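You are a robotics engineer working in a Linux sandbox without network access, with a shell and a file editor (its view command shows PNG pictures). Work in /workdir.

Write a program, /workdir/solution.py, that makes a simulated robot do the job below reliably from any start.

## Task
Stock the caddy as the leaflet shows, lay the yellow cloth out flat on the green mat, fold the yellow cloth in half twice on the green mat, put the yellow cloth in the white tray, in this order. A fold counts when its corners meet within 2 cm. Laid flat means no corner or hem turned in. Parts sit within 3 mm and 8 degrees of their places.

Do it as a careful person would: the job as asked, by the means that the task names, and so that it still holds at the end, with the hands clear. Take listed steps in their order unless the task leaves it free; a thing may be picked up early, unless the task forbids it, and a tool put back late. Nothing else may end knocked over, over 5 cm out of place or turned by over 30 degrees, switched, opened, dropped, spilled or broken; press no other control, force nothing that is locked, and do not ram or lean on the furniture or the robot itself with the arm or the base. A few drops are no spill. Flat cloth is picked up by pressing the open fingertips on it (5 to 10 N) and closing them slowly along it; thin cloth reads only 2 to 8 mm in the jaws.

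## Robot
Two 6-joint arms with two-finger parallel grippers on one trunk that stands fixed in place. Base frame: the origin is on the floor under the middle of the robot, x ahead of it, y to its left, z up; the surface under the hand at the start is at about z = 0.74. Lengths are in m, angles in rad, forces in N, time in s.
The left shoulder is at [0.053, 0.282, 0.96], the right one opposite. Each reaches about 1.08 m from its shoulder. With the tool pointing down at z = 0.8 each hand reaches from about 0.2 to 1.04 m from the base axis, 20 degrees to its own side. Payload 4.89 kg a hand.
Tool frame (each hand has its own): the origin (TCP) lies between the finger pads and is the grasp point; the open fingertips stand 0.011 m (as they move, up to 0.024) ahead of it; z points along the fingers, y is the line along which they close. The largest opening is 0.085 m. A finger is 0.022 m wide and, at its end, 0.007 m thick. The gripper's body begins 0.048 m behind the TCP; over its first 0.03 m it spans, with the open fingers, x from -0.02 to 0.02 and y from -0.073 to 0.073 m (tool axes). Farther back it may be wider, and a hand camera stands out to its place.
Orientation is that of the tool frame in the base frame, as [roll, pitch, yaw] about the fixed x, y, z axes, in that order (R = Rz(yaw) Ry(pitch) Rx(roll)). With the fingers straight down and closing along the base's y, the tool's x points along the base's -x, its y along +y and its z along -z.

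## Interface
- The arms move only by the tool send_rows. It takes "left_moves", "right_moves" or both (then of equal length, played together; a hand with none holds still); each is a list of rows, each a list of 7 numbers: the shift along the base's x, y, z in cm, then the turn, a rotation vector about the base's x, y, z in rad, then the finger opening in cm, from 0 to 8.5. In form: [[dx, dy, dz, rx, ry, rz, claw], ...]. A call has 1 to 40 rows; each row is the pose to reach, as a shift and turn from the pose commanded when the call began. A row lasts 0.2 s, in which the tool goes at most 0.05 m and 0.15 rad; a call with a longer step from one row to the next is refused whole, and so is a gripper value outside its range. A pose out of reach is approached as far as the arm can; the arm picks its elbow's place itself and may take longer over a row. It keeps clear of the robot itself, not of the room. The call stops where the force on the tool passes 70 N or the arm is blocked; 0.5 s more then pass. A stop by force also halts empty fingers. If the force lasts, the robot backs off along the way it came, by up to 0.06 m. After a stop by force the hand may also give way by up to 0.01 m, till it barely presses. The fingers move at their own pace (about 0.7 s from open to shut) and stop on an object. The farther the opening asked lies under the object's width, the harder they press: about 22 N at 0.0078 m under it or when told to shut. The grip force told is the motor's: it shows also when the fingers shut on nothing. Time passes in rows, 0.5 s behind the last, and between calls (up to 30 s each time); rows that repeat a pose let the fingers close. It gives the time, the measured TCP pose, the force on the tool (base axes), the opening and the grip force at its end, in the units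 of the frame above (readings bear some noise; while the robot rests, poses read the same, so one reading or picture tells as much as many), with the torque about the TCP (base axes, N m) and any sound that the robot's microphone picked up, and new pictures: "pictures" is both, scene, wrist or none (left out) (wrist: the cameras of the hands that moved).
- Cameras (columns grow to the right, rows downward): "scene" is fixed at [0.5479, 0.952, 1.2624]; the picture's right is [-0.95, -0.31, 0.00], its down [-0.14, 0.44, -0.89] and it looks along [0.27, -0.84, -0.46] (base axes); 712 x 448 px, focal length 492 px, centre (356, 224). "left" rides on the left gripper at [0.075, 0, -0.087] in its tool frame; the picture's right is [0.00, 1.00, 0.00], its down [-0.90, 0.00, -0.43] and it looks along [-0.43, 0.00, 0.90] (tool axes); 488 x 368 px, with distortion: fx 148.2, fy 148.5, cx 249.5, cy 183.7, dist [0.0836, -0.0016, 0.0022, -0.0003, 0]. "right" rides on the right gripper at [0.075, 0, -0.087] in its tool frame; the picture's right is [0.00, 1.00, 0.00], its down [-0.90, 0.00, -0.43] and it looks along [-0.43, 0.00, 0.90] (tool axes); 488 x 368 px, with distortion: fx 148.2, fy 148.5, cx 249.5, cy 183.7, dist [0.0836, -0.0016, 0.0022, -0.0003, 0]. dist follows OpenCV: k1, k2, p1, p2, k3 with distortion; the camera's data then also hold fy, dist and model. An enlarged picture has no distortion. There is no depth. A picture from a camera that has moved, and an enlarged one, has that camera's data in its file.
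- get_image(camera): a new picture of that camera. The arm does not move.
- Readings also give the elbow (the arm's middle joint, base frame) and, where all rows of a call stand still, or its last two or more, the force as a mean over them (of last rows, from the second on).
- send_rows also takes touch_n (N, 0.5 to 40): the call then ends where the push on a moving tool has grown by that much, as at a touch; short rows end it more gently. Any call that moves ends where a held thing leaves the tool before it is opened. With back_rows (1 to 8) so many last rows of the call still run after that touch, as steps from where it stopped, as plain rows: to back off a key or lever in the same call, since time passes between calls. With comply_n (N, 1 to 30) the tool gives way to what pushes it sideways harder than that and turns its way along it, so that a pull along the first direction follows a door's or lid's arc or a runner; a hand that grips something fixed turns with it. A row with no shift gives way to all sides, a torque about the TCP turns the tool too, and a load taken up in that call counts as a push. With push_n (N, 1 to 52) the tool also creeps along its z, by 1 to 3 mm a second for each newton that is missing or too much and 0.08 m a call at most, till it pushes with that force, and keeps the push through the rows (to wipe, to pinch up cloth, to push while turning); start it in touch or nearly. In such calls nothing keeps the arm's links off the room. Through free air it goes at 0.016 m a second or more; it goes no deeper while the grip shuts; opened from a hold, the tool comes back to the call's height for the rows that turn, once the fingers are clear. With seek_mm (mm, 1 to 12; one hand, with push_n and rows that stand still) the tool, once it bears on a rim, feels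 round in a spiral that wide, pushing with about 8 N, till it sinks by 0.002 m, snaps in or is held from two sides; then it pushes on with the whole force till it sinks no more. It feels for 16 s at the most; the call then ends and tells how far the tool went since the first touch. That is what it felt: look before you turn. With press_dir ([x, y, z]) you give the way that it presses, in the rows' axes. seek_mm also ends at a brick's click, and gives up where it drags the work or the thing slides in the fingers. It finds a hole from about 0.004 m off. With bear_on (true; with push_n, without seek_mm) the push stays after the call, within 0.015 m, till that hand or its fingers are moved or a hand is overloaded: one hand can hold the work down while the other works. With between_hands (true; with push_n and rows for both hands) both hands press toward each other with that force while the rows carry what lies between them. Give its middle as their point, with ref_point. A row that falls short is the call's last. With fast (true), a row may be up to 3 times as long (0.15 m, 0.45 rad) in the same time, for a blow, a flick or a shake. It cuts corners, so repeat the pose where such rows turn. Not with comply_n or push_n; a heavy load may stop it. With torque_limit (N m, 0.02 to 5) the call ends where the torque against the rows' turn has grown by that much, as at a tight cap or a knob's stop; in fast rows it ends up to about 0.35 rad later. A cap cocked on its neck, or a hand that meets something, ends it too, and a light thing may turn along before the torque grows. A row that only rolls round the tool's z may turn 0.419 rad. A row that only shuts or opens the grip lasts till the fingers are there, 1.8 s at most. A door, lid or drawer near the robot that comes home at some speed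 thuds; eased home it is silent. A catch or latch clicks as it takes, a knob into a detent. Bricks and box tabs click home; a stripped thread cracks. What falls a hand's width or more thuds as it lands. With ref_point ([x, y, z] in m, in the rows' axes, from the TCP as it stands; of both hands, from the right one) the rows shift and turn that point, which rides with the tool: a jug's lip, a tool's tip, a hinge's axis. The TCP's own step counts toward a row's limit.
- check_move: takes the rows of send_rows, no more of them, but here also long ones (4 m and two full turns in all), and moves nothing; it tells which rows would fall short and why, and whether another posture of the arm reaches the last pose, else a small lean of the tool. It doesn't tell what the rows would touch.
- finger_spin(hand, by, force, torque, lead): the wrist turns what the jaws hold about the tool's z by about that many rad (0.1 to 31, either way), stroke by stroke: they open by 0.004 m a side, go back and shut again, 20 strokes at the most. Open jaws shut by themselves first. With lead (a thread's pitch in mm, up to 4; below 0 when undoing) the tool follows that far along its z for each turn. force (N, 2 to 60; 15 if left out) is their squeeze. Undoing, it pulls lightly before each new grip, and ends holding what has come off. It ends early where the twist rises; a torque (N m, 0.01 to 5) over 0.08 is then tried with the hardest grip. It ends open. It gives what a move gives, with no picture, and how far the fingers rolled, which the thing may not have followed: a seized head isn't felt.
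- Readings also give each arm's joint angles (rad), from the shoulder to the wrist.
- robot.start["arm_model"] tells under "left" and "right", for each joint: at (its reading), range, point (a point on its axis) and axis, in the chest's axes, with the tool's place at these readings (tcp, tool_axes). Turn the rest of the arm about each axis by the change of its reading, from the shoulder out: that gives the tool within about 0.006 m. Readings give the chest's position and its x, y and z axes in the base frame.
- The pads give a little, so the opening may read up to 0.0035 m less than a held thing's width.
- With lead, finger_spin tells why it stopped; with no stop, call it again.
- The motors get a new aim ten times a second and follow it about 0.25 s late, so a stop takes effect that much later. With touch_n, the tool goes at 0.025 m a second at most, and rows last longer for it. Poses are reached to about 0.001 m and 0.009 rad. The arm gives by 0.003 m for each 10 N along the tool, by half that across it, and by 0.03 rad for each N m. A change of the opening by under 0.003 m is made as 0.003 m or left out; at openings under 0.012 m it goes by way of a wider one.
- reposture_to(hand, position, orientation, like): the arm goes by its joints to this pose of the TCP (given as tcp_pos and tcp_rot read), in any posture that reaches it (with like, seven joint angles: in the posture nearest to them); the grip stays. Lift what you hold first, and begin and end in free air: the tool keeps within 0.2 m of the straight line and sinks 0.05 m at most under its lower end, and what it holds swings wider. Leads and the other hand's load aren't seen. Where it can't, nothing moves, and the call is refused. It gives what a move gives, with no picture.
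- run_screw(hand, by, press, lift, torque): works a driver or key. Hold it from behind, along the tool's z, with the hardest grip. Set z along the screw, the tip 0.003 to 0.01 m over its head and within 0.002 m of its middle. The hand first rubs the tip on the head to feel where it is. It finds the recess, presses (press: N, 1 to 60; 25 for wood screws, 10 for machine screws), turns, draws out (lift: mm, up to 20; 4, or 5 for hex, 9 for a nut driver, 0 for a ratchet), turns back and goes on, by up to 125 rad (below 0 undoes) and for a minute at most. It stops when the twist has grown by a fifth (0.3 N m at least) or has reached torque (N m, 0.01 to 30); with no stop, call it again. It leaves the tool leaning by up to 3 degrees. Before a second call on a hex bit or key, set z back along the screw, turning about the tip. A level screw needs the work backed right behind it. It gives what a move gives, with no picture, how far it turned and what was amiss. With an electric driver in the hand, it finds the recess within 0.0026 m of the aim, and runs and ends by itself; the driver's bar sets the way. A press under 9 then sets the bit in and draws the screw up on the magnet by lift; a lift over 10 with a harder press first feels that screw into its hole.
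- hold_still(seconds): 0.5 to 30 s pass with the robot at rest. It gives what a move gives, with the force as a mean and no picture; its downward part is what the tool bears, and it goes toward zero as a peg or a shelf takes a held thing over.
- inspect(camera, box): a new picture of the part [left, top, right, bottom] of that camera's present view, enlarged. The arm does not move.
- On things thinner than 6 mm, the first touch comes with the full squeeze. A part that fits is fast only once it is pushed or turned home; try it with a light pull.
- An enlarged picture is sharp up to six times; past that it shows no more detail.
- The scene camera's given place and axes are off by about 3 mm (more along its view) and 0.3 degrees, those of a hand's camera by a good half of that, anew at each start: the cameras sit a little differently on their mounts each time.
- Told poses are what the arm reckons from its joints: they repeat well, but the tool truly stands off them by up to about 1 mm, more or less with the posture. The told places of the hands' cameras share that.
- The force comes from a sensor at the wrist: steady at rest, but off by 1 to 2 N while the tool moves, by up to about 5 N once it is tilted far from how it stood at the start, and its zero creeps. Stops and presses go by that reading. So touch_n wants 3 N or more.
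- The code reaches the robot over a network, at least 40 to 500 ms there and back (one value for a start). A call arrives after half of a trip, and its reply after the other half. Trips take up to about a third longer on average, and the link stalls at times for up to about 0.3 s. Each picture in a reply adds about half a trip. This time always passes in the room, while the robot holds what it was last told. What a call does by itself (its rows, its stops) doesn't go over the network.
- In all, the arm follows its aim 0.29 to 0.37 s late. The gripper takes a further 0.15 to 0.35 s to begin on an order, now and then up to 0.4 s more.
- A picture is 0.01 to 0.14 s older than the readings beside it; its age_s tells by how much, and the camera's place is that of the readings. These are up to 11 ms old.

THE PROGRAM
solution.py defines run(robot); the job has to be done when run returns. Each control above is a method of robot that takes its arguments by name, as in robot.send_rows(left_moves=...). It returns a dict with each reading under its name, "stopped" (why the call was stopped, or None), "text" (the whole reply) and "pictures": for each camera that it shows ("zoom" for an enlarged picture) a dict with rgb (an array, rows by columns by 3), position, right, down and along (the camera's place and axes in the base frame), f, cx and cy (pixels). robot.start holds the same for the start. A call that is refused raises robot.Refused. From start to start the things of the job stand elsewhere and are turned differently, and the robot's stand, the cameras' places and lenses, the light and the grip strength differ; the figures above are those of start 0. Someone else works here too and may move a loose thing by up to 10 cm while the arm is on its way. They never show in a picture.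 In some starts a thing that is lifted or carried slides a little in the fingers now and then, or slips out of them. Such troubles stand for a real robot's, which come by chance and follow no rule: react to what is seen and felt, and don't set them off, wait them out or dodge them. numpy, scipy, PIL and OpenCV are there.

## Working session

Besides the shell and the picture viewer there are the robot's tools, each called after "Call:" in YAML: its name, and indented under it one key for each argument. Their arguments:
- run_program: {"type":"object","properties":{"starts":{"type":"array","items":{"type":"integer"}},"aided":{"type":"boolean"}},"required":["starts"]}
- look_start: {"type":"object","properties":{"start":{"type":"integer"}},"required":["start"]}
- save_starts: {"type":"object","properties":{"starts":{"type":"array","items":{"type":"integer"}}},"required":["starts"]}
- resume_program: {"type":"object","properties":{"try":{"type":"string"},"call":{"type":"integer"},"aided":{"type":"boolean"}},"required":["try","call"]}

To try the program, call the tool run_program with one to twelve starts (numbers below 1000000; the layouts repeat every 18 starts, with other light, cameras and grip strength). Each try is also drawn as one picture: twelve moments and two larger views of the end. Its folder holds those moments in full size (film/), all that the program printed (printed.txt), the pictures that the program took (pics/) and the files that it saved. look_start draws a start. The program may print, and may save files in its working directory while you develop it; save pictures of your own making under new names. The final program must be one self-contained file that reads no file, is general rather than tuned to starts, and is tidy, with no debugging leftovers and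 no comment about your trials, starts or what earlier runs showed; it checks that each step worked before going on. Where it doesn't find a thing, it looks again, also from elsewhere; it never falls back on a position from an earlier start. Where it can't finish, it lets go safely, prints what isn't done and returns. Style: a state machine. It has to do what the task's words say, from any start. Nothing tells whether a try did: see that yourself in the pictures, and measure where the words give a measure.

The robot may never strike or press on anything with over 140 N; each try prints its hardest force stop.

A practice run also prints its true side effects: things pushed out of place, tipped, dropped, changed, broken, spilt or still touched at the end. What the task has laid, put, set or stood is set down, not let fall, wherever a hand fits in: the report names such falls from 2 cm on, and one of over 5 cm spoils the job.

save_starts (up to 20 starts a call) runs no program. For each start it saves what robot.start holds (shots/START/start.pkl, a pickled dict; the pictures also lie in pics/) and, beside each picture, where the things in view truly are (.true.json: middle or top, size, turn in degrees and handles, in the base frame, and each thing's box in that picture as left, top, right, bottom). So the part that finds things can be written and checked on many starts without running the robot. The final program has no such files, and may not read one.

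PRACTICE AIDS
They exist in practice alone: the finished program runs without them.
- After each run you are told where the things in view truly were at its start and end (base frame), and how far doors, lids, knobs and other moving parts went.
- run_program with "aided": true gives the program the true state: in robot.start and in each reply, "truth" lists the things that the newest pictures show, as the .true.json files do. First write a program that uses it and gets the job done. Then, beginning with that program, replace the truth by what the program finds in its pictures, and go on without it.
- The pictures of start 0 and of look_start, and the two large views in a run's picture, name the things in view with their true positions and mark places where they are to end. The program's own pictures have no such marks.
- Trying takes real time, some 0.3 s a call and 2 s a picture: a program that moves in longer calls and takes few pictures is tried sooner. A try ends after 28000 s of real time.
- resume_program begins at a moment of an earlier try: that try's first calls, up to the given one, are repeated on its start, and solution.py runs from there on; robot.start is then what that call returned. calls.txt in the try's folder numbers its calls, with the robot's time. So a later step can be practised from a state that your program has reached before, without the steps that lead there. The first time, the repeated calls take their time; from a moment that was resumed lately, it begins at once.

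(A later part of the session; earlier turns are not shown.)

```bash
cd /workdir; cat src/cloth.py
```

```text
class ClothWork:
    """The states in which the cloth is spread, folded and put away. Each one returns the next.

    A pinch from above creases a corner for good, so corners are taken only where they overhang the bench's edge.
    """

    CROSSING = {"left": -0.04, "right": -0.14}      # how far to the other side each hand is free to go
    TRAIL = heading(-0.35)      # the way in which the cloth is first drawn over the edge

    def __init__(self, rig):
        self.rig, self.hands = rig, Hands(rig)
        self.mat = self.edge = self.tray = self.hem = self.sheet = self.creased = None
        self.trail_yaw, self.pinches, self.pulled, self.done = 0.0, 0, False, 0

    def missing(self):
        return ["laying the cloth out flat", "folding it twice", "putting it in the tray"][self.done:]

    def begin(self):
        """Finds the mat, the bench's edge and the tray."""
        hands = self.hands
        hands.go(right=[hands.park("right")])
        for x, y in ((0.78, 0.0), (0.84, -0.08), (0.74, 0.1)):
            view = hands.look("left", vec(x, y, 1.07), 0.1, (x - 0.22, y - 0.27), (x + 0.3, y + 0.27), "mat")
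            found = find_mat(view, self.rig.palette["left"])
            if found:
                break
        else:
            raise Failure("the mat doesn't show")
        self.mat, self.edge = found
        log('BENCH', self.mat, self.edge, true_thing(self.rig, 'green mat'))  #dbg
        hands.go(left=[hands.park("left")])
        self.find_tray()
        return self.pick_up

    def find_tray(self):
        guess = self.tray.middle if self.tray else self.mat + (0.17, -0.33)
        for offset in ((0, 0), (0.05, -0.08), (-0.08, 0.08)):
            low, high = guess + offset - 0.25, guess + offset + 0.25
            view = self.hands.look("right", at(guess + offset - (0.09, 0), 1.0), 0.35, low, high, "findtray")
            tray = Tray(view, self.rig.palette["right"], low, high)
            log('TRAY', tray.score, tray.middle, tray.yaw, true_thing(self.rig, 'white tray'))  #dbg
            if tray.score > 0.45:
                self.tray = tray
                return
        raise Failure("the tray doesn't show")

    def find_cloth(self):
        """The cloth's outline from close above, wherever it lies beside the caddy."""
        low, high = (self.edge - 0.08, self.mat[1] - 0.7), self.mat + (0.35, 0.22)
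        for y in (-0.22, -0.42, 0.0):
            try:
                place = vec(self.edge + 0.15, self.mat[1] + y, 1.1)
                points = self.hands.outline("right", place, 0.15, low, high, "seek").points
                near, far = points.min(0) - 0.04, points.max(0) + 0.04
                return self.hands.outline("right", at((near + far) / 2 - (0.04, 0), 1.0), 0.2, near, far, "heap")
            except Failure as why:
                trouble = why
        raise trouble

    def hem_spots(self, outline):
        """Spots on a hem a little way from a corner, as (flaw, place, yaw, bearing of the farthest corner)."""
        for corner in outline.corners():
            for way in (1, -1):
                for distance in (80, 70, 60):
                    point, along, _ = outline.line(corner.index, way, distance - 24, distance + 25)
                    inward, yaw = way * across(along), wrap(bearing(along) - QUARTER, math.pi)
                    point = point + (0.013 + 0.004 * (self.pinches % 3)) * inward
                    fingers = point + np.outer((-0.036, 0.036), along)
                    if (fingers[:, 0].min() > self.edge + 0.006 and self.tray.outside(fingers).min() > 0.02
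                            and self.hands.least_lean("right", at(point, MAT_Z + 0.08), tool(yaw))[0] == 0):
                        rough = outline.line(corner.index, way, 5, distance + 20)[2]
                        away = 0 if self.creased is None else length(corner.tip - self.creased)
                        yield (corner.flaw + rough / 0.001 - distance / 30 - away / 0.02, point, yaw,
                               bearing(0.75 * along + inward))

    def pick_up(self):
        """Pinches a hem near a corner: hung from there, the cloth has one corner lowest and another next."""
        outline = self.find_cloth()
        middle = math.inf, outline.middle, 0.0, math.pi
        flaw, point, yaw, farthest = min([*self.hem_spots(outline), middle], key=lambda spot: spot[0])
        flips = [y for y in (yaw, wrap(yaw + math.pi)) if abs(y) < 2.6]
        yaw = min(flips, key=lambda y: abs(wrap(y + bearing(-self.TRAIL) - farthest - 0.5)))
        log('HEM', flaw, point, yaw, farthest, outline.corners())  #dbg
        self.pinches += 1
        self.hands.pinch(right=(point, yaw))
        self.pinches, self.creased = 0, None
        self.trail_yaw = wrap(yaw + bearing(-self.TRAIL) - farthest)
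        return self.first_corner

    def edge_outline(self, hand, y, reach, tag=""):
        place = vec(self.edge - 0.09, SIDES[hand] * max(SIDES[hand] * y + 0.02, -0.02), 0.87)
        return self.hands.outline(hand, place, 0.35, (self.edge - 0.13, y - reach), (self.edge + 0.1, y + reach), tag)

    def take_corner(self, holder, taker, y, least):
        """Pulls the cloth until its trailing corner just overhangs, and takes that with the other hand.

        Tells whether it did: the corner has to lie open, and at least `least` from the holding hand.
        """
        hands = self.hands

        def pull(distance):
            way = unit(hands.tip(holder)[:2] - tip)
            goal = hands.tip(holder) + at(way, 0) * distance / max(way[0], 0.6)
            hands.go(**{holder: [(goal, self.rig.rot(holder))]}, step=0.02)

        for _ in range(12):
            outline = self.edge_outline(taker, y, 0.18, "trail" + taker)
            tip = outline.points[outline.points[:, 0].argmin()]
            overhang, y = self.edge - tip[0], tip[1]
            log('overhang', overhang, y)  #dbg
            if overhang < 0.039:
                break
            pull(max(0.45 * (overhang - 0.032), 0.006))
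        corner = min(outline.corners(), key=lambda corner: length(corner.tip - tip))
        log('CORNER', corner, length(corner.tip - hands.tip(holder)[:2]))  #dbg
        distance = length(corner.tip - hands.tip(holder)[:2])
        if distance < least - 0.06:
            raise Failure("the cloth hangs bunched")
        if abs(corner.angle - QUARTER) > 0.45 or corner.blunt > 0.006:
            pull(0.045)         # the bench's edge opens a tip that is turned under
            return False
        y = corner.tip[1]
        if not 0.019 < self.edge - corner.tip[0] < 0.046 or distance < least or SIDES[taker] * y < self.CROSSING[taker]:
            return False
        body = outline.points[outline.points[:, 0] < self.edge - 0.006, 1].mean()
        hands.take_overhang(self.edge, comb=max(overhang - 0.022, 0),
                            **{taker: (y + np.clip(body - y, -0.006, 0.006), QUARTER)})
        return True

    def first_corner(self):
        """Trails the hanging cloth over the bench's edge, where the left hand takes its last corner."""
        hands = self.hands
        start = vec(self.edge - 0.06, 0.1)
        hands.go(right=[(at(hands.tip("right"), 1.1), tool(hands.yaw["right"]))])
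        for twist in (0.0, 0.9, -0.9, 1.8, -1.8):
            hands.go(right=hands.swivel("right", at(start + 0.14 * self.TRAIL, 1.16), wrap(self.trail_yaw + twist)))
            marks = ((0, 1.16), (0, 0.97), (0.2, 0.8), (0.27, 0.775))
            hands.go(right=[(at(start + run * self.TRAIL, z), tool(hands.yaw["right"])) for run, z in marks], step=0.035)
            if self.take_corner("right", "left", start[1] - 0.04, SIDE):
                return self.second_corner
            hands.go(left=[hands.park("left")])
        raise Failure("no corner trails open")

    def second_corner(self):
        """Stretches the cloth from the pinch to that corner and trails it again: a corner next to it comes last."""
        hands = self.hands
        middle, turned = hands.join()
        hands.span -= 0.02
        hands.yaw = {"left": 0.0, "right": max(hands.yaw["right"] - turned, -hands.YAW_LIMIT)}
        hands.pair((middle, 0.1, 0), turned=turned)

        def mark(x, height, lean=0.0):
            return vec(self.edge + x, self.mat[1] - 0.08), height, lean

        hands.pair(mark(0.08, 0.29), turned=turned / 2)
        hands.stretch(mark(0.08, 0.29), 0.4)
        log('SPAN PC', hands.span); hands.side('hangCP')  #dbg
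        depth = SIDE ** 2 / max(hands.span + 0.025, SIDE + 0.005)
        hands.pair(mark(-0.07, 0.29), mark(-0.07, 0.08), mark(0.05, 0.06), mark(depth - 0.12, 0.02, -0.3), step=0.035)
        y = hands.tip("left")[1] - math.sqrt(SIDE ** 2 - depth ** 2)
        hands.release("right", opening=0.03)
        if not self.take_corner("left", "right", y, 0.7 * SIDE):
            raise Failure("the second corner doesn't trail open")
        return self.offer_hem

    def offer_hem(self):
        """Hangs the cloth from the two corners and trails it until its other hem just overhangs."""
        hands = self.hands
        hands.go(left=[(hands.tip("left") + 0.07 * UP, tool())],
                 right=[(hands.tip("right") + (0.03, 0, 0.07), leaned(tool(QUARTER), (1, 0), 0.6))])
        _, turned = hands.join()
        hands.span = min(hands.span, 0.26) - 0.02

        def mark(x, height, lean=0.0):
            return vec(self.edge + x, self.mat[1] - 0.03), height, lean

        hands.pair(mark(0.12, 0.2), turned=turned / 2)
        taut = hands.stretch(mark(0.1, 0.33), SIDE)
        log('SPAN CD', hands.span, taut); hands.side('hangCD')  #dbg
        if not taut or hands.span < SIDE - 0.06:
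            raise Failure("the hands don't hold the two ends of a hem")
        hands.span -= 0.007
        hands.pair(mark(-0.06, 0.33), mark(-0.06, 0.16), mark(0.12, 0.06), mark(0.2, 0.02, -0.2), step=0.035)
        hands.pair(mark(SIDE - 0.044, 0.012, -0.25), step=0.02)
        hands.release(*HANDS)
        return self.align_hem

    def mat_outline(self, tag=""):
        hands = self.hands
        hands.go(right=[hands.park("right")])
        low, high = (self.edge - 0.06, self.mat[1] - 0.24), self.mat + 0.21
        return hands.outline("left", at(self.mat - (0.1, 0), 0.99), 0.15, low, high, tag)

    def find_hem(self):
        """For each hand, a point near its end of the hem that lies toward the bench's edge."""
        self.hands.go(right=[self.hands.park("right")])
        points = self.edge_outline("left", self.mat[1] - 0.03, 0.24, "hem").points
        corners = {hand: points[(points @ vec(-1, side)).argmax()] for hand, side in SIDES.items()}
        if not -0.045 < length(corners["left"] - corners["right"]) - SIDE < 0.02:
            raise Failure("the near hem isn't straight")
        self.hands.go(left=[(vec(self.edge - 0.08, self.mat[1] + 0.15, 0.87), tool())])
        ends = {hand: min(points[abs(points[:, 1] - corners[hand][1] + side * 0.018) < 0.002], key=lambda point: point[0])
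                for hand, side in SIDES.items()}
        log('HEMEND', np.array([self.edge - c[0] for c in ends.values()]), length(corners["left"] - corners["right"]))  #dbg
        return ends

    def align_hem(self):
        """Slides the cloth toward the edge where its hem overhangs too little."""
        for _ in range(4):
            self.hem = self.find_hem()
            overhang = {hand: self.edge - end[0] for hand, end in self.hem.items()}
            if max(overhang.values()) > 0.045:
                break
            if min(overhang.values()) > 0.018:
                return self.lay_out
            along = unit(self.hem["left"] - self.hem["right"])
            self.hands.slide(**{hand: (self.hem[hand] - 0.055 * across(along) - side * 0.015 * along,
                                       vec(min(overhang[hand] - 0.026, 0), 0)) for hand, side in SIDES.items()})
        raise Failure("the hem doesn't overhang as it should")

    def take_end(self, points):
        """Both hands take the overhanging end of the cloth; gives their middle."""
        self.hands.take_overhang(self.edge, 0.15, **{hand: (points[hand][1], -side * QUARTER)
                                                     for hand, side in SIDES.items()})
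        return self.hands.join()[0]

    def lay_out(self):
        """Takes that hem, lifts the cloth and lays it on the mat, from the far side to the near."""
        hands = self.hands
        middle = self.take_end(self.hem)

        def mark(x, height, lean):
            return self.mat + (x, 0), height, lean

        hands.pair((middle + (0.03, 0), 0.1, 0.8), mark(-0.08, 0.26, 0.3), mark(0.02, 0.33, 0.2), inward=0.15, step=0.035)
        hands.pair(mark(0.18, 0.31, 0.35), inward=0.15, step=0.03, hold=3)
        hands.side('hangAB')  #dbg
        hands.pair(mark(0.17, 0.275, 0.35), mark(0.02, 0.13, 0.55), mark(-0.09, 0.03, 0.8), mark(-0.137, 0.012, 0.9),
                   inward=0.15, step=0.035)
        hands.release(*HANDS)
        return self.check_flat

    def measure(self, width, depth, tag=""):
        """Looks at the cloth on the mat, which has to be a clean sheet within these limits along y and x."""
        self.sheet = sheet = Sheet(self.mat_outline(tag))
        truth(self.rig, tag); log('SHEET', sheet)  #dbg
        low, high = np.transpose([width, depth] * 2)
        if np.any(sheet.lengths < low) or np.any(sheet.lengths > high) or sheet.rough > 0.003:
            raise Failure("the cloth doesn't lie as it should")
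        return sheet

    def check_flat(self):
        sheet = self.measure((0.28, 0.31), (0.28, 0.31), "flat")
        if np.any(np.abs([*sheet.corner.values()] - self.mat) > MAT_HALF + 0.003):
            raise Failure("the cloth lies partly off the mat")
        if sheet.creased is not None:
            self.creased = sheet.creased
            raise Failure("a corner is turned in")
        self.done = 1
        return self.fold_once

    def fold_once(self):
        """Lifts the cloth by its middle line and lays it doubled, one end just over the bench's edge."""
        hands, corner = self.hands, self.sheet.corner
        ends = {hand: (corner[1, side] + corner[-1, side]) / 2 for hand, side in SIDES.items()}
        line = unit(ends["left"] - ends["right"])
        yaw = -QUARTER
        hands.go(**{hand: [(at(ends[hand], 0.9), tool(yaw))] for hand in HANDS})
        hands.pinch(**{hand: (ends[hand] - side * 0.013 * line, yaw + bearing(line) - QUARTER)
                       for hand, side in SIDES.items()})
        middle, _ = hands.join()
        hands.yaw = {hand: yaw for hand in HANDS}
        hands.span -= 0.005
        hands.stretch((middle - (0.02, 0), 0.18, 0), SIDE - 0.01, inward=0)
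        log('SPAN F', hands.span)  #dbg

        def mark(y, height, lean):
            return vec(self.edge + SIDE / 2 - 0.022, self.mat[1] - y), height, lean

        hands.pair(mark(0.0, 0.18, 0), turned=-yaw / 2, inward=0)
        hands.pair(mark(-0.11, 0.17, 0.2), turned=-yaw, inward=0, hold=2)
        hands.pair(mark(-0.1, 0.125, 0.3), mark(0.0, 0.035, 0.6), mark(0.04, 0.016, 0.7),
                   turned=-yaw, inward=0, step=0.025)
        hands.release(*HANDS)
        hands.pair(mark(0.0, 0.2, 0), turned=-yaw / 2, inward=0)
        return self.fold_twice

    def fold_twice(self):
        """Takes the overhanging end, both layers, and carries it over onto the far end."""
        hands = self.hands
        corner = self.measure((0.137, 0.158), (0.28, 0.312), "fold1").corner
        near, far = ([corner[end, side] for side in (1, -1)] for end in (-1, 1))
        overhang = self.edge - np.array(near)[:, 0]
        log('OVER', overhang)  #dbg
        if overhang.min() < 0.011 or overhang.max() > 0.036:
            raise Failure("the fold's end doesn't overhang as it should")
        hands.go(left=[(vec(self.edge - 0.05, near[0][1] + 0.08, 0.9), tool())])
        start = self.take_end({hand: corner[-1, side] - (0, side * 0.015) for hand, side in SIDES.items()})
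        turned = sum(bearing(left - right) - QUARTER for left, right in (near, far))
        goal = np.mean(far, 0) - (0.0105 + overhang.mean(), 0)
        for share, height, lean in ((0.13, 0.08, 0.8), (0.4, 0.125, 0.3), (0.68, 0.115, -0.1), (0.89, 0.05, -0.15)):
            hands.pair((start + share * (goal - start), height, lean), turned=share * turned, inward=0.15, step=0.02)
        hands.pair((goal, 0.012, -0.1), turned=turned, inward=0.15, step=0.02, hold=1)
        hands.go(**{h: [(hands.tip(h) + (0.008, 0, 0), self.rig.rot(h), 0.018)] for h in HANDS}, hold=1)
        hands.go(**{h: [(hands.tip(h) + away, self.rig.rot(h)) for away in ((0.025, 0, 0), (0.03, 0, 0.07))]
                    for h in HANDS}, step=0.01)
        return self.check_folds

    def tow_marks(self):
        """The places and heights that lead over the tray's corner, and the hand's lean at the last of them."""
        tray = self.tray
        diagonal, nearer = (heading(tray.yaw - QUARTER / 2 - veer) for veer in (0, np.clip(tray.yaw, 0, 0.2)))
        marks = [at(tray.middle + run, TRAY_Z + height) for run, height in (
            (-0.19 * diagonal, 0.035), (-0.15 * diagonal, 0.045), (-0.06 * diagonal, 0.045), (0 * diagonal, 0.04),
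            (0.055 * nearer, 0.025), (0.078 * nearer, 0.011))]
        return marks, self.hands.least_lean("right", marks[-1], tool(bearing(nearer)))[0]

    def pull_tray(self):
        """Draws the tray a little nearer by its front wall."""
        hands, tray = self.hands, self.tray
        ahead, rot = heading(tray.yaw), tool(tray.yaw)
        spot = tray.middle - (TRAY_HALF - 0.035) * ahead
        hands.go(right=[(at(spot, z), rot, 0.07) for z in (0.84, RIM_Z + 0.01)])
        rot = self.rig.rot("right")
        hands.go(right=[(at(spot, TRAY_Z + 0.004), rot)], touch_n=10)
        hands.go(right=[(at(spot - 0.055 * ahead, TRAY_Z + 0.004), rot)], touch_n=20)
        hands.go(right=[(at(spot - 0.04 * ahead, z), rot) for z in (TRAY_Z + 0.006, 0.84)])
        self.pulled = True
        self.find_tray()

    def check_folds(self):
        self.measure((0.137, 0.165), (0.137, 0.157), "fold2")
        self.done = 2
        self.hands.go(left=[self.hands.park("left")])
        self.find_tray()
        if self.tow_marks()[1] > 0.6 and not self.pulled:
            self.pull_tray()
        return self.put_away

    def put_away(self):
        """Tows the folded cloth into the tray by the corner at which its outer layer wraps the others."""
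        hands, corner = self.hands, self.sheet.corner
        behind = unit(corner[1, 1] - corner[-1, -1])
        spot, rot = corner[-1, -1] + 0.026 * behind, tool(bearing(-behind))

        def low(height, opening):
            return at(spot, MAT_Z + height) - rot[:, 2] * fingertip(opening), rot, opening

        hands.move(right=[low(0.1, 0.08), low(0.05, 0.08), low(0.002, 0.08)], hold=1)
        for opening in (0.06, 0.04, 0.025, 0.012, 0, 0):
            hands.move(right=[low(0.0015, opening)], hold=1)
        hands.close('right', 'towgrip'); log('TOWGRIP', self.rig.width('right'), self.tow_marks()[1]); truth(self.rig, 'grip')  #dbg
        if self.rig.width("right") < 0.0028:
            raise Failure("missed the folded cloth")
        marks = self.tow_marks()[0]
        marks.insert(0, at(spot + 0.02 * unit(unit(marks[0][:2] - spot) - behind), MAT_Z + 0.017))
        path, here, trailer = [], at(spot, MAT_Z), spot + 0.06 * behind
        for mark in marks:
            for place in np.linspace(here, mark, math.ceil(length(mark - here) / 0.014) + 1)[1:]:
                ahead = unit(place[:2] - trailer)
                trailer = place[:2] - 0.06 * ahead
                path.append((place, tool(bearing(ahead))))
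            here = mark
        hands.go(right=path, swing=0.1)
        hands.side('tow', ['right']); truth(self.rig, 'tow')  #dbg
        hands.release("right", opening=0.026)
        hands.side('let', ['right']); truth(self.rig, 'let')  #dbg
        ridge, rot = marks[-1] - 0.012 * at(ahead, 0), tool(bearing(across(ahead)))
        hands.go(right=[(ridge + 0.07 * UP, rot, 0.0), (ridge + 0.035 * UP, rot)], hold=1)
        self.rig.move(right=[hands.pose("right", ridge, rot)], touch_n=6)
        hands.side('pat', ['right']); truth(self.rig, 'pat')  #dbg
        hands.go(right=[(ridge + 0.09 * UP, rot)])
        return self.check_tray

    def check_tray(self):
        hands = self.hands
        self.find_tray()
        middle = self.tray.middle
        outline = hands.outline("right", at(middle - (0.09, 0), 0.95), 0.35, middle - 0.2, middle + 0.2, "tray")
        truth(self.rig, 'tray'); log('INTRAY', self.tray.outside(outline.points).max(), outline.area, cv2.minAreaRect(np.float32(outline.points))[1])  #dbg
        if self.tray.outside(outline.points).max() > 0.012:
            raise Failure("the cloth hangs out of the tray")
        self.done = 3
        hands.go(right=[hands.park("right")])
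        return None

    def recover(self):
        """Trails what is still held out on the mat and clears the hands away."""
        hands, rig, self.done = self.hands, self.rig, 0
        holder = next((hand for hand in ("right", "left") if hands.holds(hand)), None)
        for hand in HANDS:
            if hand != holder:
                rig.move(**{hand: [(None, None, max(rig.grip[hand], 0.03))]}, hold=1)
            if hands.tip(hand)[2] < 0.85:
                back = rig.pos(hand) - (0.04, 0, 0) * rig.rot(hand)[:, 2]
                rig.move(**{hand: [(back, None, None), (back + 0.1 * UP, None, None)]})
        for hand in HANDS:
            if hand != holder:
                aside = vec(self.edge - 0.06, hands.tip(hand)[1] + SIDES[hand] * 0.1, 0.92)
                hands.go(**{hand: [(aside, tool()), hands.park(hand)]})
        if holder:
            marks = ((-0.13, 1.14), (-0.13, 1.06), (0.1, 0.8), (0.17, 0.765))
            way = [(vec(self.edge + 0.17, self.mat[1] - 0.03 + SIDES[holder] * y, z), tool()) for y, z in marks]
            hands.go(**{holder: [(at(hands.tip(holder), 1.1), tool()), *way]}, step=0.035)
            hands.release(holder, opening=0.03)
            hands.go(**{holder: [hands.park(holder)]})
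        return self.pick_up if self.tray else self.begin
```

```bash
cd /workdir; cat src/base.py src/hands.py src/main.py
```

```text
import copy
import itertools
import math
import pickle, time  #dbg

import cv2
import numpy as np
from scipy import ndimage, optimize
from scipy.spatial.transform import Rotation

HANDS = ("left", "right")
SIDES = {"left": 1, "right": -1}
TABLE_Z = 0.74
OPEN = 0.085
TIP = 0.0235            # the fingertips stand this far ahead of the TCP when nearly shut
CAMERA_IN_TOOL = np.array([0.075, 0.0, -0.087])
UP = np.array([0.0, 0.0, 1.0])
QUARTER = math.pi / 2


_log = open("log.txt", "w")  #dbg
def log(*a):  #dbg
    with np.printoptions(precision=4, suppress=True, linewidth=200):  #dbg
        print(*[round(float(x), 4) if isinstance(x, (float, np.floating)) else x for x in a], file=_log, flush=True)  #dbg
class Failure(Exception):
    """A step could not be done."""


# ---------------------------------------------------------------- geometry

def vec(*values):
    return np.array(values, float)


def at(xy, z):
    return vec(xy[0], xy[1], z)


def length(v):
    return float(np.linalg.norm(v))


def unit(v):
    return np.asarray(v, float) / max(length(v), 1e-9)


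def heading(angle):
    return vec(math.cos(angle), math.sin(angle))


def bearing(v):
    return math.atan2(v[1], v[0])


def across(v):
    return vec(-v[1], v[0])


def wrap(angle, period=2 * math.pi):
    return (angle + period / 2) % period - period / 2


def turn(rotvec):
    return Rotation.from_rotvec(np.asarray(rotvec, float)).as_matrix()


def turn_between(a, b):
    return Rotation.from_matrix(b @ a.T).as_rotvec()


def box_points(low, high, *levels):
    return np.array([(x, y, z) for x in (low[0], high[0]) for y in (low[1], high[1]) for z in levels])


def plan_grid(low, high, z, cell):
    xs, ys = (np.arange(a, b, cell) for a, b in zip(low, high))
    return np.stack([*np.meshgrid(xs, ys, indexing="ij"), np.full((len(xs), len(ys)), z)], -1)


def tool(yaw=0.0, pitch=0.0):
    """Fingers down, closing across the heading `yaw` and leaning toward it by `pitch`."""
    return turn([0, 0, yaw]) @ turn([0, -pitch, 0]) @ np.diag([-1.0, 1.0, -1.0])


def leaned(rot, toward, angle):
    """The orientation `rot` with its fingers swung toward a level direction."""
    return turn(angle * unit(vec(toward[1], -toward[0], 0))) @ rot


def resting_place(hand):
    return vec(0.55, SIDES[hand] * 0.4, 1.0)


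def fingertip(opening):
    """How far the fingertips stand ahead of the TCP at an opening."""
    return 0.024 - 0.057 + math.sqrt(0.057 ** 2 - (opening / 2 - 0.007) ** 2)


def finger_hull(opening):
    """Points on one finger and its links, in the tool frame."""
    half, tip = opening / 2, fingertip(opening)
    side = [(half, tip, 0.011), (half + 0.007, tip, 0.011), (half + 0.013, tip - 0.008, 0.011),
            (half + 0.014, tip - 0.02, 0.011), (half + 0.016, tip - 0.036, 0.014), (half + 0.03, tip - 0.044, 0.012),
            (half + 0.031, tip - 0.054, 0.012), (0.067, -0.068, 0.012), (half + 0.004, tip - 0.042, 0.02)]
    return np.array([(s * x, y, z) for y, z, x in side for s in (-1, 0, 1)])


def hand_hull(opening):
    """Points on the fingers, the palm, the box beside it and the camera, in the tool frame."""
    finger = finger_hull(opening)
    finger = np.vstack([finger, (finger[3:-3] + finger[6:]) / 2])
    faces = (((-0.02, -0.035), (0.02, 0.035), -0.048), ((-0.035, -0.015), (0.035, 0.015), -0.062),
             ((-0.014, -0.069), (0.014, 0.069), -0.066), ((-0.058, -0.017), (-0.04, 0.017), -0.078),
             ((0.062, -0.014), (0.09, 0.014), -0.078), ((0.08, -0.014), (0.099, 0.014), -0.1))
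    body = [(x, y, z) for low, high, z in faces
            for x, y in itertools.product(*(np.linspace(a, b, 2 + int((b - a) / 0.016)) for a, b in zip(low, high)))]
    return np.vstack([finger, finger * (1, -1, 1), body])


# ---------------------------------------------------------------- pictures

class View:
    """A picture with its camera's geometry."""

    def __init__(self, picture):
        self.rgb = picture.get("rgb")
        self.position = vec(*picture["position"])
        self.axes = np.array([picture["right"], picture["down"], picture["along"]], float)
        self.focal = vec(picture["f"], picture.get("fy", picture["f"]))
        self.centre = vec(picture["cx"], picture["cy"])
        self.dist = picture.get("dist")

    def pixels(self, points):
        local = (np.asarray(points, float) - self.position) @ self.axes.T
        xy = local[..., :2] / np.maximum(local[..., 2:], 1e-3)
        if self.dist is not None:
            k1, k2, p1, p2 = self.dist[:4]
            xy = np.clip(xy, -3, 3)
            x, y = xy[..., 0], xy[..., 1]
            r2 = x * x + y * y
            gain = 1 + k1 * r2 + k2 * r2 * r2
            xy = np.stack([x * gain + 2 * p1 * x * y + p2 * (r2 + 2 * x * x),
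                           y * gain + p1 * (r2 + 2 * y * y) + 2 * p2 * x * y], -1)
        return xy * self.focal + self.centre - 0.5

    def rays(self, pixels):
        xy = (np.asarray(pixels, float) + 0.5 - self.centre) / self.focal
        if self.dist is not None:
            xy = cv2.undistortPoints(xy.reshape(-1, 1, 2), np.eye(3), vec(*self.dist)).reshape(xy.shape)
        return np.concatenate([xy, np.ones_like(xy[..., :1])], -1) @ self.axes

    def on_level(self, pixels, z):
        rays = self.rays(pixels)
        return self.position + rays * ((z - self.position[2]) / np.minimum(rays[..., 2:], -1e-3))

    def sample(self, points, layer=None):
        """The picture, or a layer drawn from it, at a grid of points; zero where they lie outside it."""
        uv = self.pixels(points).astype(np.float32)
        return cv2.remap(self.rgb if layer is None else layer, uv[..., 0], uv[..., 1], cv2.INTER_LINEAR)

    def shifted(self, error):
        """This view from a camera that is off by a shift and a turn, both in its own axes."""
        view = copy.copy(self)
        view.position, view.axes = self.position + error[:3] @ self.axes, turn(error[3:]).T @ self.axes
        return view


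class Chart:
    """A picture redrawn as a plan of one level: rows run along x, columns along y."""

    def __init__(self, view, low, high, z, cell=0.001):
        self.low, self.cell = vec(*low), cell
        self.points = plan_grid(low, high, z, cell)
        self.rgb = view.sample(self.points)

    def outline(self, mask):
        """The outer edge of the largest patch of `mask`, as points of the base frame."""
        contours, _ = cv2.findContours(mask.astype(np.uint8), cv2.RETR_EXTERNAL, cv2.CHAIN_APPROX_NONE)
        if not contours:
            return None
        return self.low + max(contours, key=cv2.contourArea)[:, 0, ::-1] * self.cell


# ---------------------------------------------------------------- the robot

class Rig:
    """The robot, moved by absolute poses."""

    UPPER_ARM, FOREARM, WRIST_SIDE, WRIST_LINK, WRIST_TO_TCP = 0.425, 0.392, 0.134, 0.1, 0.242

    def __init__(self, robot):
        self.robot = robot
        self.last = robot.start
        self.grip = {h: min(OPEN, self.width(h)) for h in HANDS}
        chest = vec(*robot.start["chest position"])
        self.shoulder = {h: chest + robot.start["arm_model"][h]["point"][0] for h in HANDS}
        self.ranges = {h: np.delete(robot.start["arm_model"][h]["range"], 2, 0) for h in HANDS}
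        self.lens = {h: View(robot.start["pictures"][h]) for h in HANDS}
        self.mount = {h: self.lens[h].axes @ self.rot(h) for h in HANDS}
        self.error = {h: np.zeros(6) for h in HANDS}
        self.palette = {h: Palette(self.lens[h], SIDES[h]) for h in HANDS}
        self.scene = View(robot.start["pictures"]["scene"])  #dbg
        self.calls, self.truth = 0, robot.start.get("truth")  #dbg

    def pos(self, hand):
        return vec(*self.last[hand + "_tcp_pos"])

    def rot(self, hand):
        return Rotation.from_euler("xyz", self.last[hand + "_tcp_rot"]).as_matrix()

    def width(self, hand):
        return self.last[hand + "_grip_width"]

    def force(self, hand):
        return vec(*self.last[hand + "_contact_force"])

    def joints(self, hand, pos, rot):
        """The six joint angles for a pose, in the posture that the arm starts in; None out of reach."""
        side = -SIDES[hand]
        centre = pos - self.WRIST_TO_TCP * rot[:, 2] - self.shoulder[hand]
        swing = bearing(centre) - math.asin(side * self.WRIST_SIDE / max(length(centre[:2]), 0.15))
        ahead, normal = at(heading(swing), 0), at(across(heading(swing)), 0)
        link = unit(np.cross(rot[:, 2], normal))
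        wrist = centre - self.WRIST_LINK * link - side * self.WRIST_SIDE * normal
        a, b, span = self.UPPER_ARM, self.FOREARM, length(wrist)
        if not 0.1 < span < a + b - 0.008:
            return None
        elbow = math.acos((span ** 2 - a * a - b * b) / (2 * a * b))
        lift = math.atan2(wrist @ ahead, wrist[2]) - math.atan2(b * math.sin(elbow), a + b * math.cos(elbow))
        return vec(swing, lift, elbow, lift + elbow + math.atan2(link[2], link @ ahead),
                   math.acos(side * rot[:, 2] @ normal), math.atan2(rot[:, 1] @ link, -rot[:, 0] @ link))

    def reaches(self, hand, pos, rot):
        angles = self.joints(hand, pos, rot)
        low, high = self.ranges[hand].T
        return angles is not None and bool(np.all((angles > low + 0.05) & (angles < high - 0.05)))

    def within_reach(self, hand, pos, rot):
        """The orientation nearest to `rot`, leaning outward, in which the hand reaches `pos`."""
        outward = (pos - self.shoulder[hand])[:2]
        for angle in np.arange(0, 1.0, 0.02):
            if self.reaches(hand, pos, leaned(rot, outward, angle)):
                return leaned(rot, outward, angle)
        return rot

    def move(self, step=0.045, swing=0.13, grip_step=1.0, hold=0, **options):
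        """Takes left= and right= lists of (position, orientation, opening); None keeps a value."""
        ways = {h: options.pop(h) for h in HANDS if h in options}
        now = {h: (self.pos(h), self.rot(h), self.grip[h]) for h in ways}
        base = dict(now)
        path = {h: [] for h in ways}
        for goals in zip(*ways.values()):
            goal = {h: tuple(a if b is None else b for a, b in zip(now[h], g)) for h, g in zip(ways, goals)}
            spin = {h: turn_between(now[h][1], goal[h][1]) for h in ways}
            count = max(1, *(math.ceil(max(length(goal[h][0] - now[h][0]) / step, length(spin[h]) / swing,
                                           abs(goal[h][2] - now[h][2]) / grip_step) - 1e-6) for h in ways))
            for h in ways:
                (p, r, g), (p1, _, g1) = now[h], goal[h]
                path[h] += [(p + t * (p1 - p), turn(t * spin[h]) @ r, g + t * (g1 - g))
                            for t in np.arange(1, count + 1) / count]
            now = goal
        for h in ways:
            path[h] += path[h][-1:] * hold
        for first in range(0, len(path[next(iter(ways))]), 40):
            rows = {}
            for h in ways:
                part = path[h][first:first + 40]
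                rows[h + "_moves"] = [[*map(float, 100 * (p - base[h][0])), *map(float, turn_between(base[h][1], r)),
                                       float(np.clip(100 * g, 0, 100 * OPEN))] for p, r, g in part]
                base[h], self.grip[h] = part[-1], part[-1][2]
            self.last = self.robot.send_rows(**rows, **options)
            self.note(ways)  #dbg
            if self.last["stopped"]:
                break
        return self.last["stopped"]

    def note(self, hands):  #dbg
        self.calls += 1; L = self.last  #dbg
        extra = [l[:150] for l in L["text"].split("\n") if not l.startswith(("left_", "right_", "chest", "time", "left joints", "right joints"))]  #dbg
        log(f"  #{self.calls} t={L['time']}", *[f"{h[0]}:{L[h+'_tcp_pos']} F{L[h+'_contact_force']} w{L[h+'_grip_width']} g{L[h+'_finger_force']}" for h in hands], *extra)  #dbg
    def camera(self, hand, pos=None, rot=None):
        """The hand's camera, without a picture, at the present or a given pose."""
        pos, rot = (self.pos(hand), self.rot(hand)) if pos is None else (pos, rot)
        lens, axes = self.lens[hand], self.mount[hand] @ rot.T
        return View(dict(position=pos + rot @ CAMERA_IN_TOOL, right=axes[0], down=axes[1], along=axes[2],
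                         f=lens.focal[0], fy=lens.focal[1], cx=lens.centre[0], cy=lens.centre[1], dist=lens.dist))

    def zoom(self, camera, points, tag=""):
        """An enlarged picture that holds the given points, with its pixels sorted by colour."""
        view = self.scene if camera == "scene" else self.camera(camera)
        size = vec(*(self.scene if camera == "scene" else self.lens[camera]).rgb.shape[1::-1])
        uv = np.clip(view.pixels(points).reshape(-1, 2), 0, size)
        middle = (uv.min(0) + uv.max(0)) / 2
        half = size / 2 * np.clip((np.ptp(uv, axis=0) / size).max(), 1 / 6, 1)
        middle = np.clip(middle, half, size - half)
        reply = self.robot.inspect(camera=camera, box=[int(round(v)) for v in (*(middle - half), *(middle + half))])
        self.calls += 1; self.truth = reply.get("truth")  #dbg
        pickle.dump(dict(pic=reply["pictures"]["zoom"], truth=self.truth, camera=camera, error=self.error.get(camera), last={k: v for k, v in self.last.items() if k not in ("pictures", "truth")}), open(f"z{self.calls:03d}_{tag}.pkl", "wb"))  #dbg
        log(f"  #{self.calls} zoom {camera} {tag}")  #dbg
        if camera == "scene": return None  #dbg
        view = View(reply["pictures"]["zoom"]).shifted(self.error[camera])
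        view.clear = np.ones(view.rgb.shape[:2], np.float32)
        for side in (1, -1):
            finger = finger_hull(self.width(camera)) * (1.15, side, 1)
            outline = view.pixels(self.pos(camera) + finger[finger[:, 2] > -0.06] @ self.rot(camera).T)
            cv2.fillConvexPoly(view.clear, cv2.convexHull(np.int32(outline)), 0)
        view.clear = cv2.erode(view.clear, np.ones((7, 7)))
        view.shares = {name: share * view.clear for name, share in self.palette[camera].shares(view.rgb).items()}
        return view
def true_thing(rig, name):  #dbg
    return next((t for t in rig.truth or [] if t["name"] == name), None)  #dbg


# ---------------------------------------------------------------- handling cloth

class Hands:
    """The moves by which the hands handle cloth. Places are those of the fingertips."""

    LAYER = 0.0008          # jaws that read more than this hold cloth
    YAW_LIMIT = 2.1

    def __init__(self, rig):
        self.rig = rig
        self.yaw = {hand: 0.0 for hand in HANDS}
        self.span = 0.0

    def tip(self, hand):
        return self.rig.pos(hand) + TIP * self.rig.rot(hand)[:, 2]

    def holds(self, hand):
        return self.rig.grip[hand] == 0 and self.rig.width(hand) > self.LAYER

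    def least_lean(self, hand, tip, rot):
        """How far the hand has to lean outward from `rot` to reach `tip`, and the orientation it then has."""
        for angle in np.arange(0, 1.0, 0.02):
            tilted = leaned(rot, (tip - self.rig.shoulder[hand])[:2], angle)
            if self.rig.reaches(hand, tip - TIP * tilted[:, 2], tilted):
                return angle, tilted
        return math.inf, rot

    def pose(self, hand, tip, rot, opening=None):
        rot = self.least_lean(hand, tip, rot)[1]
        return tip - TIP * rot[:, 2], rot, opening

    def move(self, **orders):
        """Rig.move, which fails where a hand is stopped, falls short or loses its cloth."""
        holders = [hand for hand in HANDS if self.holds(hand)]
        stop = self.rig.move(**orders)
        if stop:
            raise Failure(stop)
        for hand in HANDS:
            if hand in holders and self.rig.grip[hand] == 0 and not self.holds(hand):
                raise Failure(f"the cloth slipped from the {hand} hand")
            goal = orders[hand][-1][0] if hand in orders else None
            if goal is not None and length(goal - self.rig.pos(hand)) > 0.012:
                raise Failure(f"the {hand} hand fell short")

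    def go(self, **orders):
        """Takes left= and right= lists of (place, orientation[, opening])."""
        for hand in HANDS:
            if hand in orders:
                orders[hand] = [self.pose(hand, *mark) for mark in orders[hand]]
        self.move(**orders)

    def swivel(self, hand, place, yaw, opening=None):
        """Marks that take an upright hand to a place and a yaw, turning by way of the front."""
        start, before = self.tip(hand), self.yaw[hand]
        self.yaw[hand] = yaw = float(np.clip(yaw, -self.YAW_LIMIT, self.YAW_LIMIT))
        return [((start + place) / 2, tool((before + yaw) / 2), opening), (place, tool(yaw))]

    def park(self, hand):
        self.yaw[hand] = 0.0
        return resting_place(hand), tool(), OPEN

    def look(self, hand, place, pitch, low, high, tag=""):
        self.yaw[hand] = 0.0
        self.go(**{hand: [(place, tool(0, pitch), OPEN)]}, hold=1)
        view = self.rig.zoom(hand, box_points(low, high, MAT_Z), tag)
        truth(self.rig)  #dbg
        return view

    def outline(self, hand, place, pitch, low, high, tag=""):
        chart = Chart(self.look(hand, place, pitch, low, high, tag), low, high, MAT_Z + 0.001)
        return Outline(chart, self.rig.palette[hand])

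    def pinch(self, **spots):
        """Presses open fingertips on the cloth at each (place, yaw) and closes them, which raises a ridge."""
        opening, ways = 0.048, {}
        for hand, (point, yaw) in spots.items():
            ways[hand] = [(at(point, MAT_Z + height), tool(yaw), opening) for height in (0.08, 0.03, 0.009)]
            self.yaw[hand] = yaw
        self.go(**ways)
        for widths in ([opening] * 5, [0.6 * opening] * 2, [0.3 * opening] * 2, [0, 0]):
            self.move(**{hand: [(None, None, width) for width in widths] for hand in spots},
                      grip_step=0.009, push_n=8, press_dir=[0, 0, -1])
        self.go(**{hand: [(self.tip(hand) + 0.025 * UP, self.rig.rot(hand))] for hand in spots}, step=0.013)
        log('PINCH', {h: self.rig.width(h) for h in spots})  #dbg
        if any(self.rig.width(hand) < 0.0018 for hand in spots):
            raise Failure("the pinch raised no ridge")

    def slide(self, **spots):
        """Presses the fingertips on flat cloth at each (place, shift) and draws it along."""
        self.go(**{hand: [(at(point, MAT_Z + height), tool(), 0.02) for height in (0.08, 0.008)]
                   for hand, (point, _) in spots.items()})
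        self.rig.move(**{hand: [(None, None, None)] * 5 + [(self.rig.pos(hand) + at(shift, 0), None, None)]
                         for hand, (_, shift) in spots.items()}, step=0.008, hold=1, push_n=5, press_dir=[0, 0, -1])
        self.go(**{hand: [(self.tip(hand) + 0.1 * UP, tool())] for hand in spots})

    def take_overhang(self, edge, splay=0.0, comb=0.0, **spots):
        """Grips the cloth by its faces where it overhangs the bench's edge, at each (y, yaw).

        The jaws draw back by `comb` as they close, which straightens a curled tip.
        """
        def orientation(hand, lean):
            return turn(-SIDES[hand] * splay * UP) @ leaned(tool(self.yaw[hand]), (1, 0), lean)

        def pose(hand, lean, gap, z, opening):
            rot = orientation(hand, lean)
            lower_tip = vec(edge - 0.005 - gap - 0.011 * splay, spots[hand][0], z)
            return lower_tip + rot[:, 1] * np.sign(rot[2, 1]) * opening / 2 - rot[:, 2] * fingertip(opening), rot, opening

        def lower_finger(*marks, **options):
            self.move(**{hand: [pose(hand, lean, *mark) for mark in marks] for hand in spots}, **options)

        self.yaw.update({hand: yaw for hand, (_, yaw) in spots.items()})
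        lean = next((lean for lean in (1.45, 1.35, 1.25) if len(spots) == 1 and all(
            self.rig.reaches(hand, *pose(hand, lean, 0.05, 0.69, 0.065)[:2]) for hand in spots)), 1.1)
        self.go(**{hand: [(vec(edge - 0.06, y + SIDES[hand] * 0.2 * splay, 0.82), orientation(hand, 0.7), 0.065)]
                   for hand, (y, _) in spots.items()})
        lower_finger((0.05, 0.75, 0.065), (0.045, 0.698, 0.065), (0, 0.698, 0.065))
        for h in spots: self.close(h, 'under')  #dbg
        lower_finger((0, 0.717, 0.06), (0.45 * comb, 0.732, 0.055), step=0.01, hold=1)
        lower_finger((0.7 * comb, 0.738, 0.03), (0.9 * comb, TABLE_Z, 0.012), hold=1)
        lower_finger((comb, 0.741, 0.0), hold=2)
        for h in spots: self.close(h, 'grip')  #dbg
        lower_finger((0, 0.77, 0.0))
        log('EDGE', {h: self.rig.width(h) for h in spots}, lean, comb)  #dbg
        if not all(self.holds(hand) for hand in spots):
            raise Failure("missed the overhanging cloth")

    def join(self):
        """Takes the hands as a pair; gives their middle, and how far their line is turned from the y axis."""
        left, right = (self.tip(hand)[:2] for hand in HANDS)
        self.span = length(left - right)
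        return (left + right) / 2, wrap(bearing(left - right) - QUARTER)

    def pair(self, *marks, turned=0.0, inward=0.35, **options):
        """Carries the pair through marks of (middle, height over the mat, lean), fingers swung `inward`."""
        spin = turn(turned * UP)
        self.go(**{hand: [(at(middle, MAT_Z + height) + spin @ vec(0, side * self.span / 2, 0),
                           spin @ leaned(leaned(tool(self.yaw[hand]), (0, -side), inward), (1, 0), lean))
                          for middle, height, lean in marks] for hand, side in SIDES.items()}, **options)

    def stretch(self, mark, limit, **posture):
        """Parts the pair until the cloth between them pulls; tells whether it did within `limit`."""
        def tension():
            self.pair(mark, hold=2, **posture)
            return (self.rig.force("right") - self.rig.force("left")) @ unit(self.tip("left") - self.tip("right")) / 2

        slack = tension()
        while self.span < limit:
            self.span += 0.007
            if tension() - slack > 1.5:
                return True
        return False

    def release(self, *hands, opening=0.02):
        """Opens the fingers and draws them back and up."""
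        self.move(**{hand: [(None, None, opening)] for hand in hands}, hold=1)
        back = {hand: self.tip(hand) - self.rig.rot(hand)[:, 2] * (0.04, 0.04, 0.018) for hand in hands}
        self.go(**{hand: [(back[hand] + lift * UP, self.rig.rot(hand)) for lift in (0, 0.08)] for hand in hands})

    def close(self, hand, tag):  #dbg
        t = self.tip(hand)  #dbg
        self.rig.zoom(hand, box_points(t[:2] - 0.04, t[:2] + 0.04, t[2] - 0.03, t[2] + 0.03), tag); truth(self.rig)  #dbg
    def side(self, tag, hands=HANDS):  #dbg
        t = np.mean([self.tip(h) for h in hands], 0)  #dbg
        self.rig.zoom('scene', box_points(t[:2] - 0.2, t[:2] + 0.2, 0.7, t[2] + 0.03), tag); truth(self.rig)  #dbg
def truth(rig, tag=None):  #dbg
    c = true_thing(rig, 'yellow cloth')  #dbg
    if c:  #dbg
        p = np.array(c['own_corners']); d = sorted(round(1000 * length(p[i] - p[j])) for i in range(4) for j in range(i))  #dbg
        log('RES ' + tag if tag else '   cloth', d, c['own_corners'], c['lies_open'], c['top_z'])  #dbg


# ---------------------------------------------------------------- the job

PATIENCE = 12           # failed steps after which a job is given up
PATIENCE = 4  #dbg


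def carry_out(job, refusal):
    """Runs a job's states to their end. A failed state leads to its recovery; tells whether it got there."""
    state, failures = job.begin, 0
    while state:
        log("STATE", state.__name__, job.rig.last["time"])  #dbg
        try:
            following = state()
        except (Failure, refusal) as why:
            failures += 1
            print(f"{state.__name__}: {why}")
            log("FAIL", state.__name__, why); Hands(job.rig).side("fail")  #dbg
            following = job.recover
        if failures > PATIENCE + 2 or (failures > PATIENCE and following != job.recover):
            return False
        state = following
    return True


def run(robot):
    rig = Rig(robot)
    jobs = Stocking(rig), ClothWork(rig)
    for job in jobs:
        if not carry_out(job, robot.Refused):
            print("Not done:", ", ".join(step for job in jobs for step in job.missing()))
            return
    print("All done.")
```

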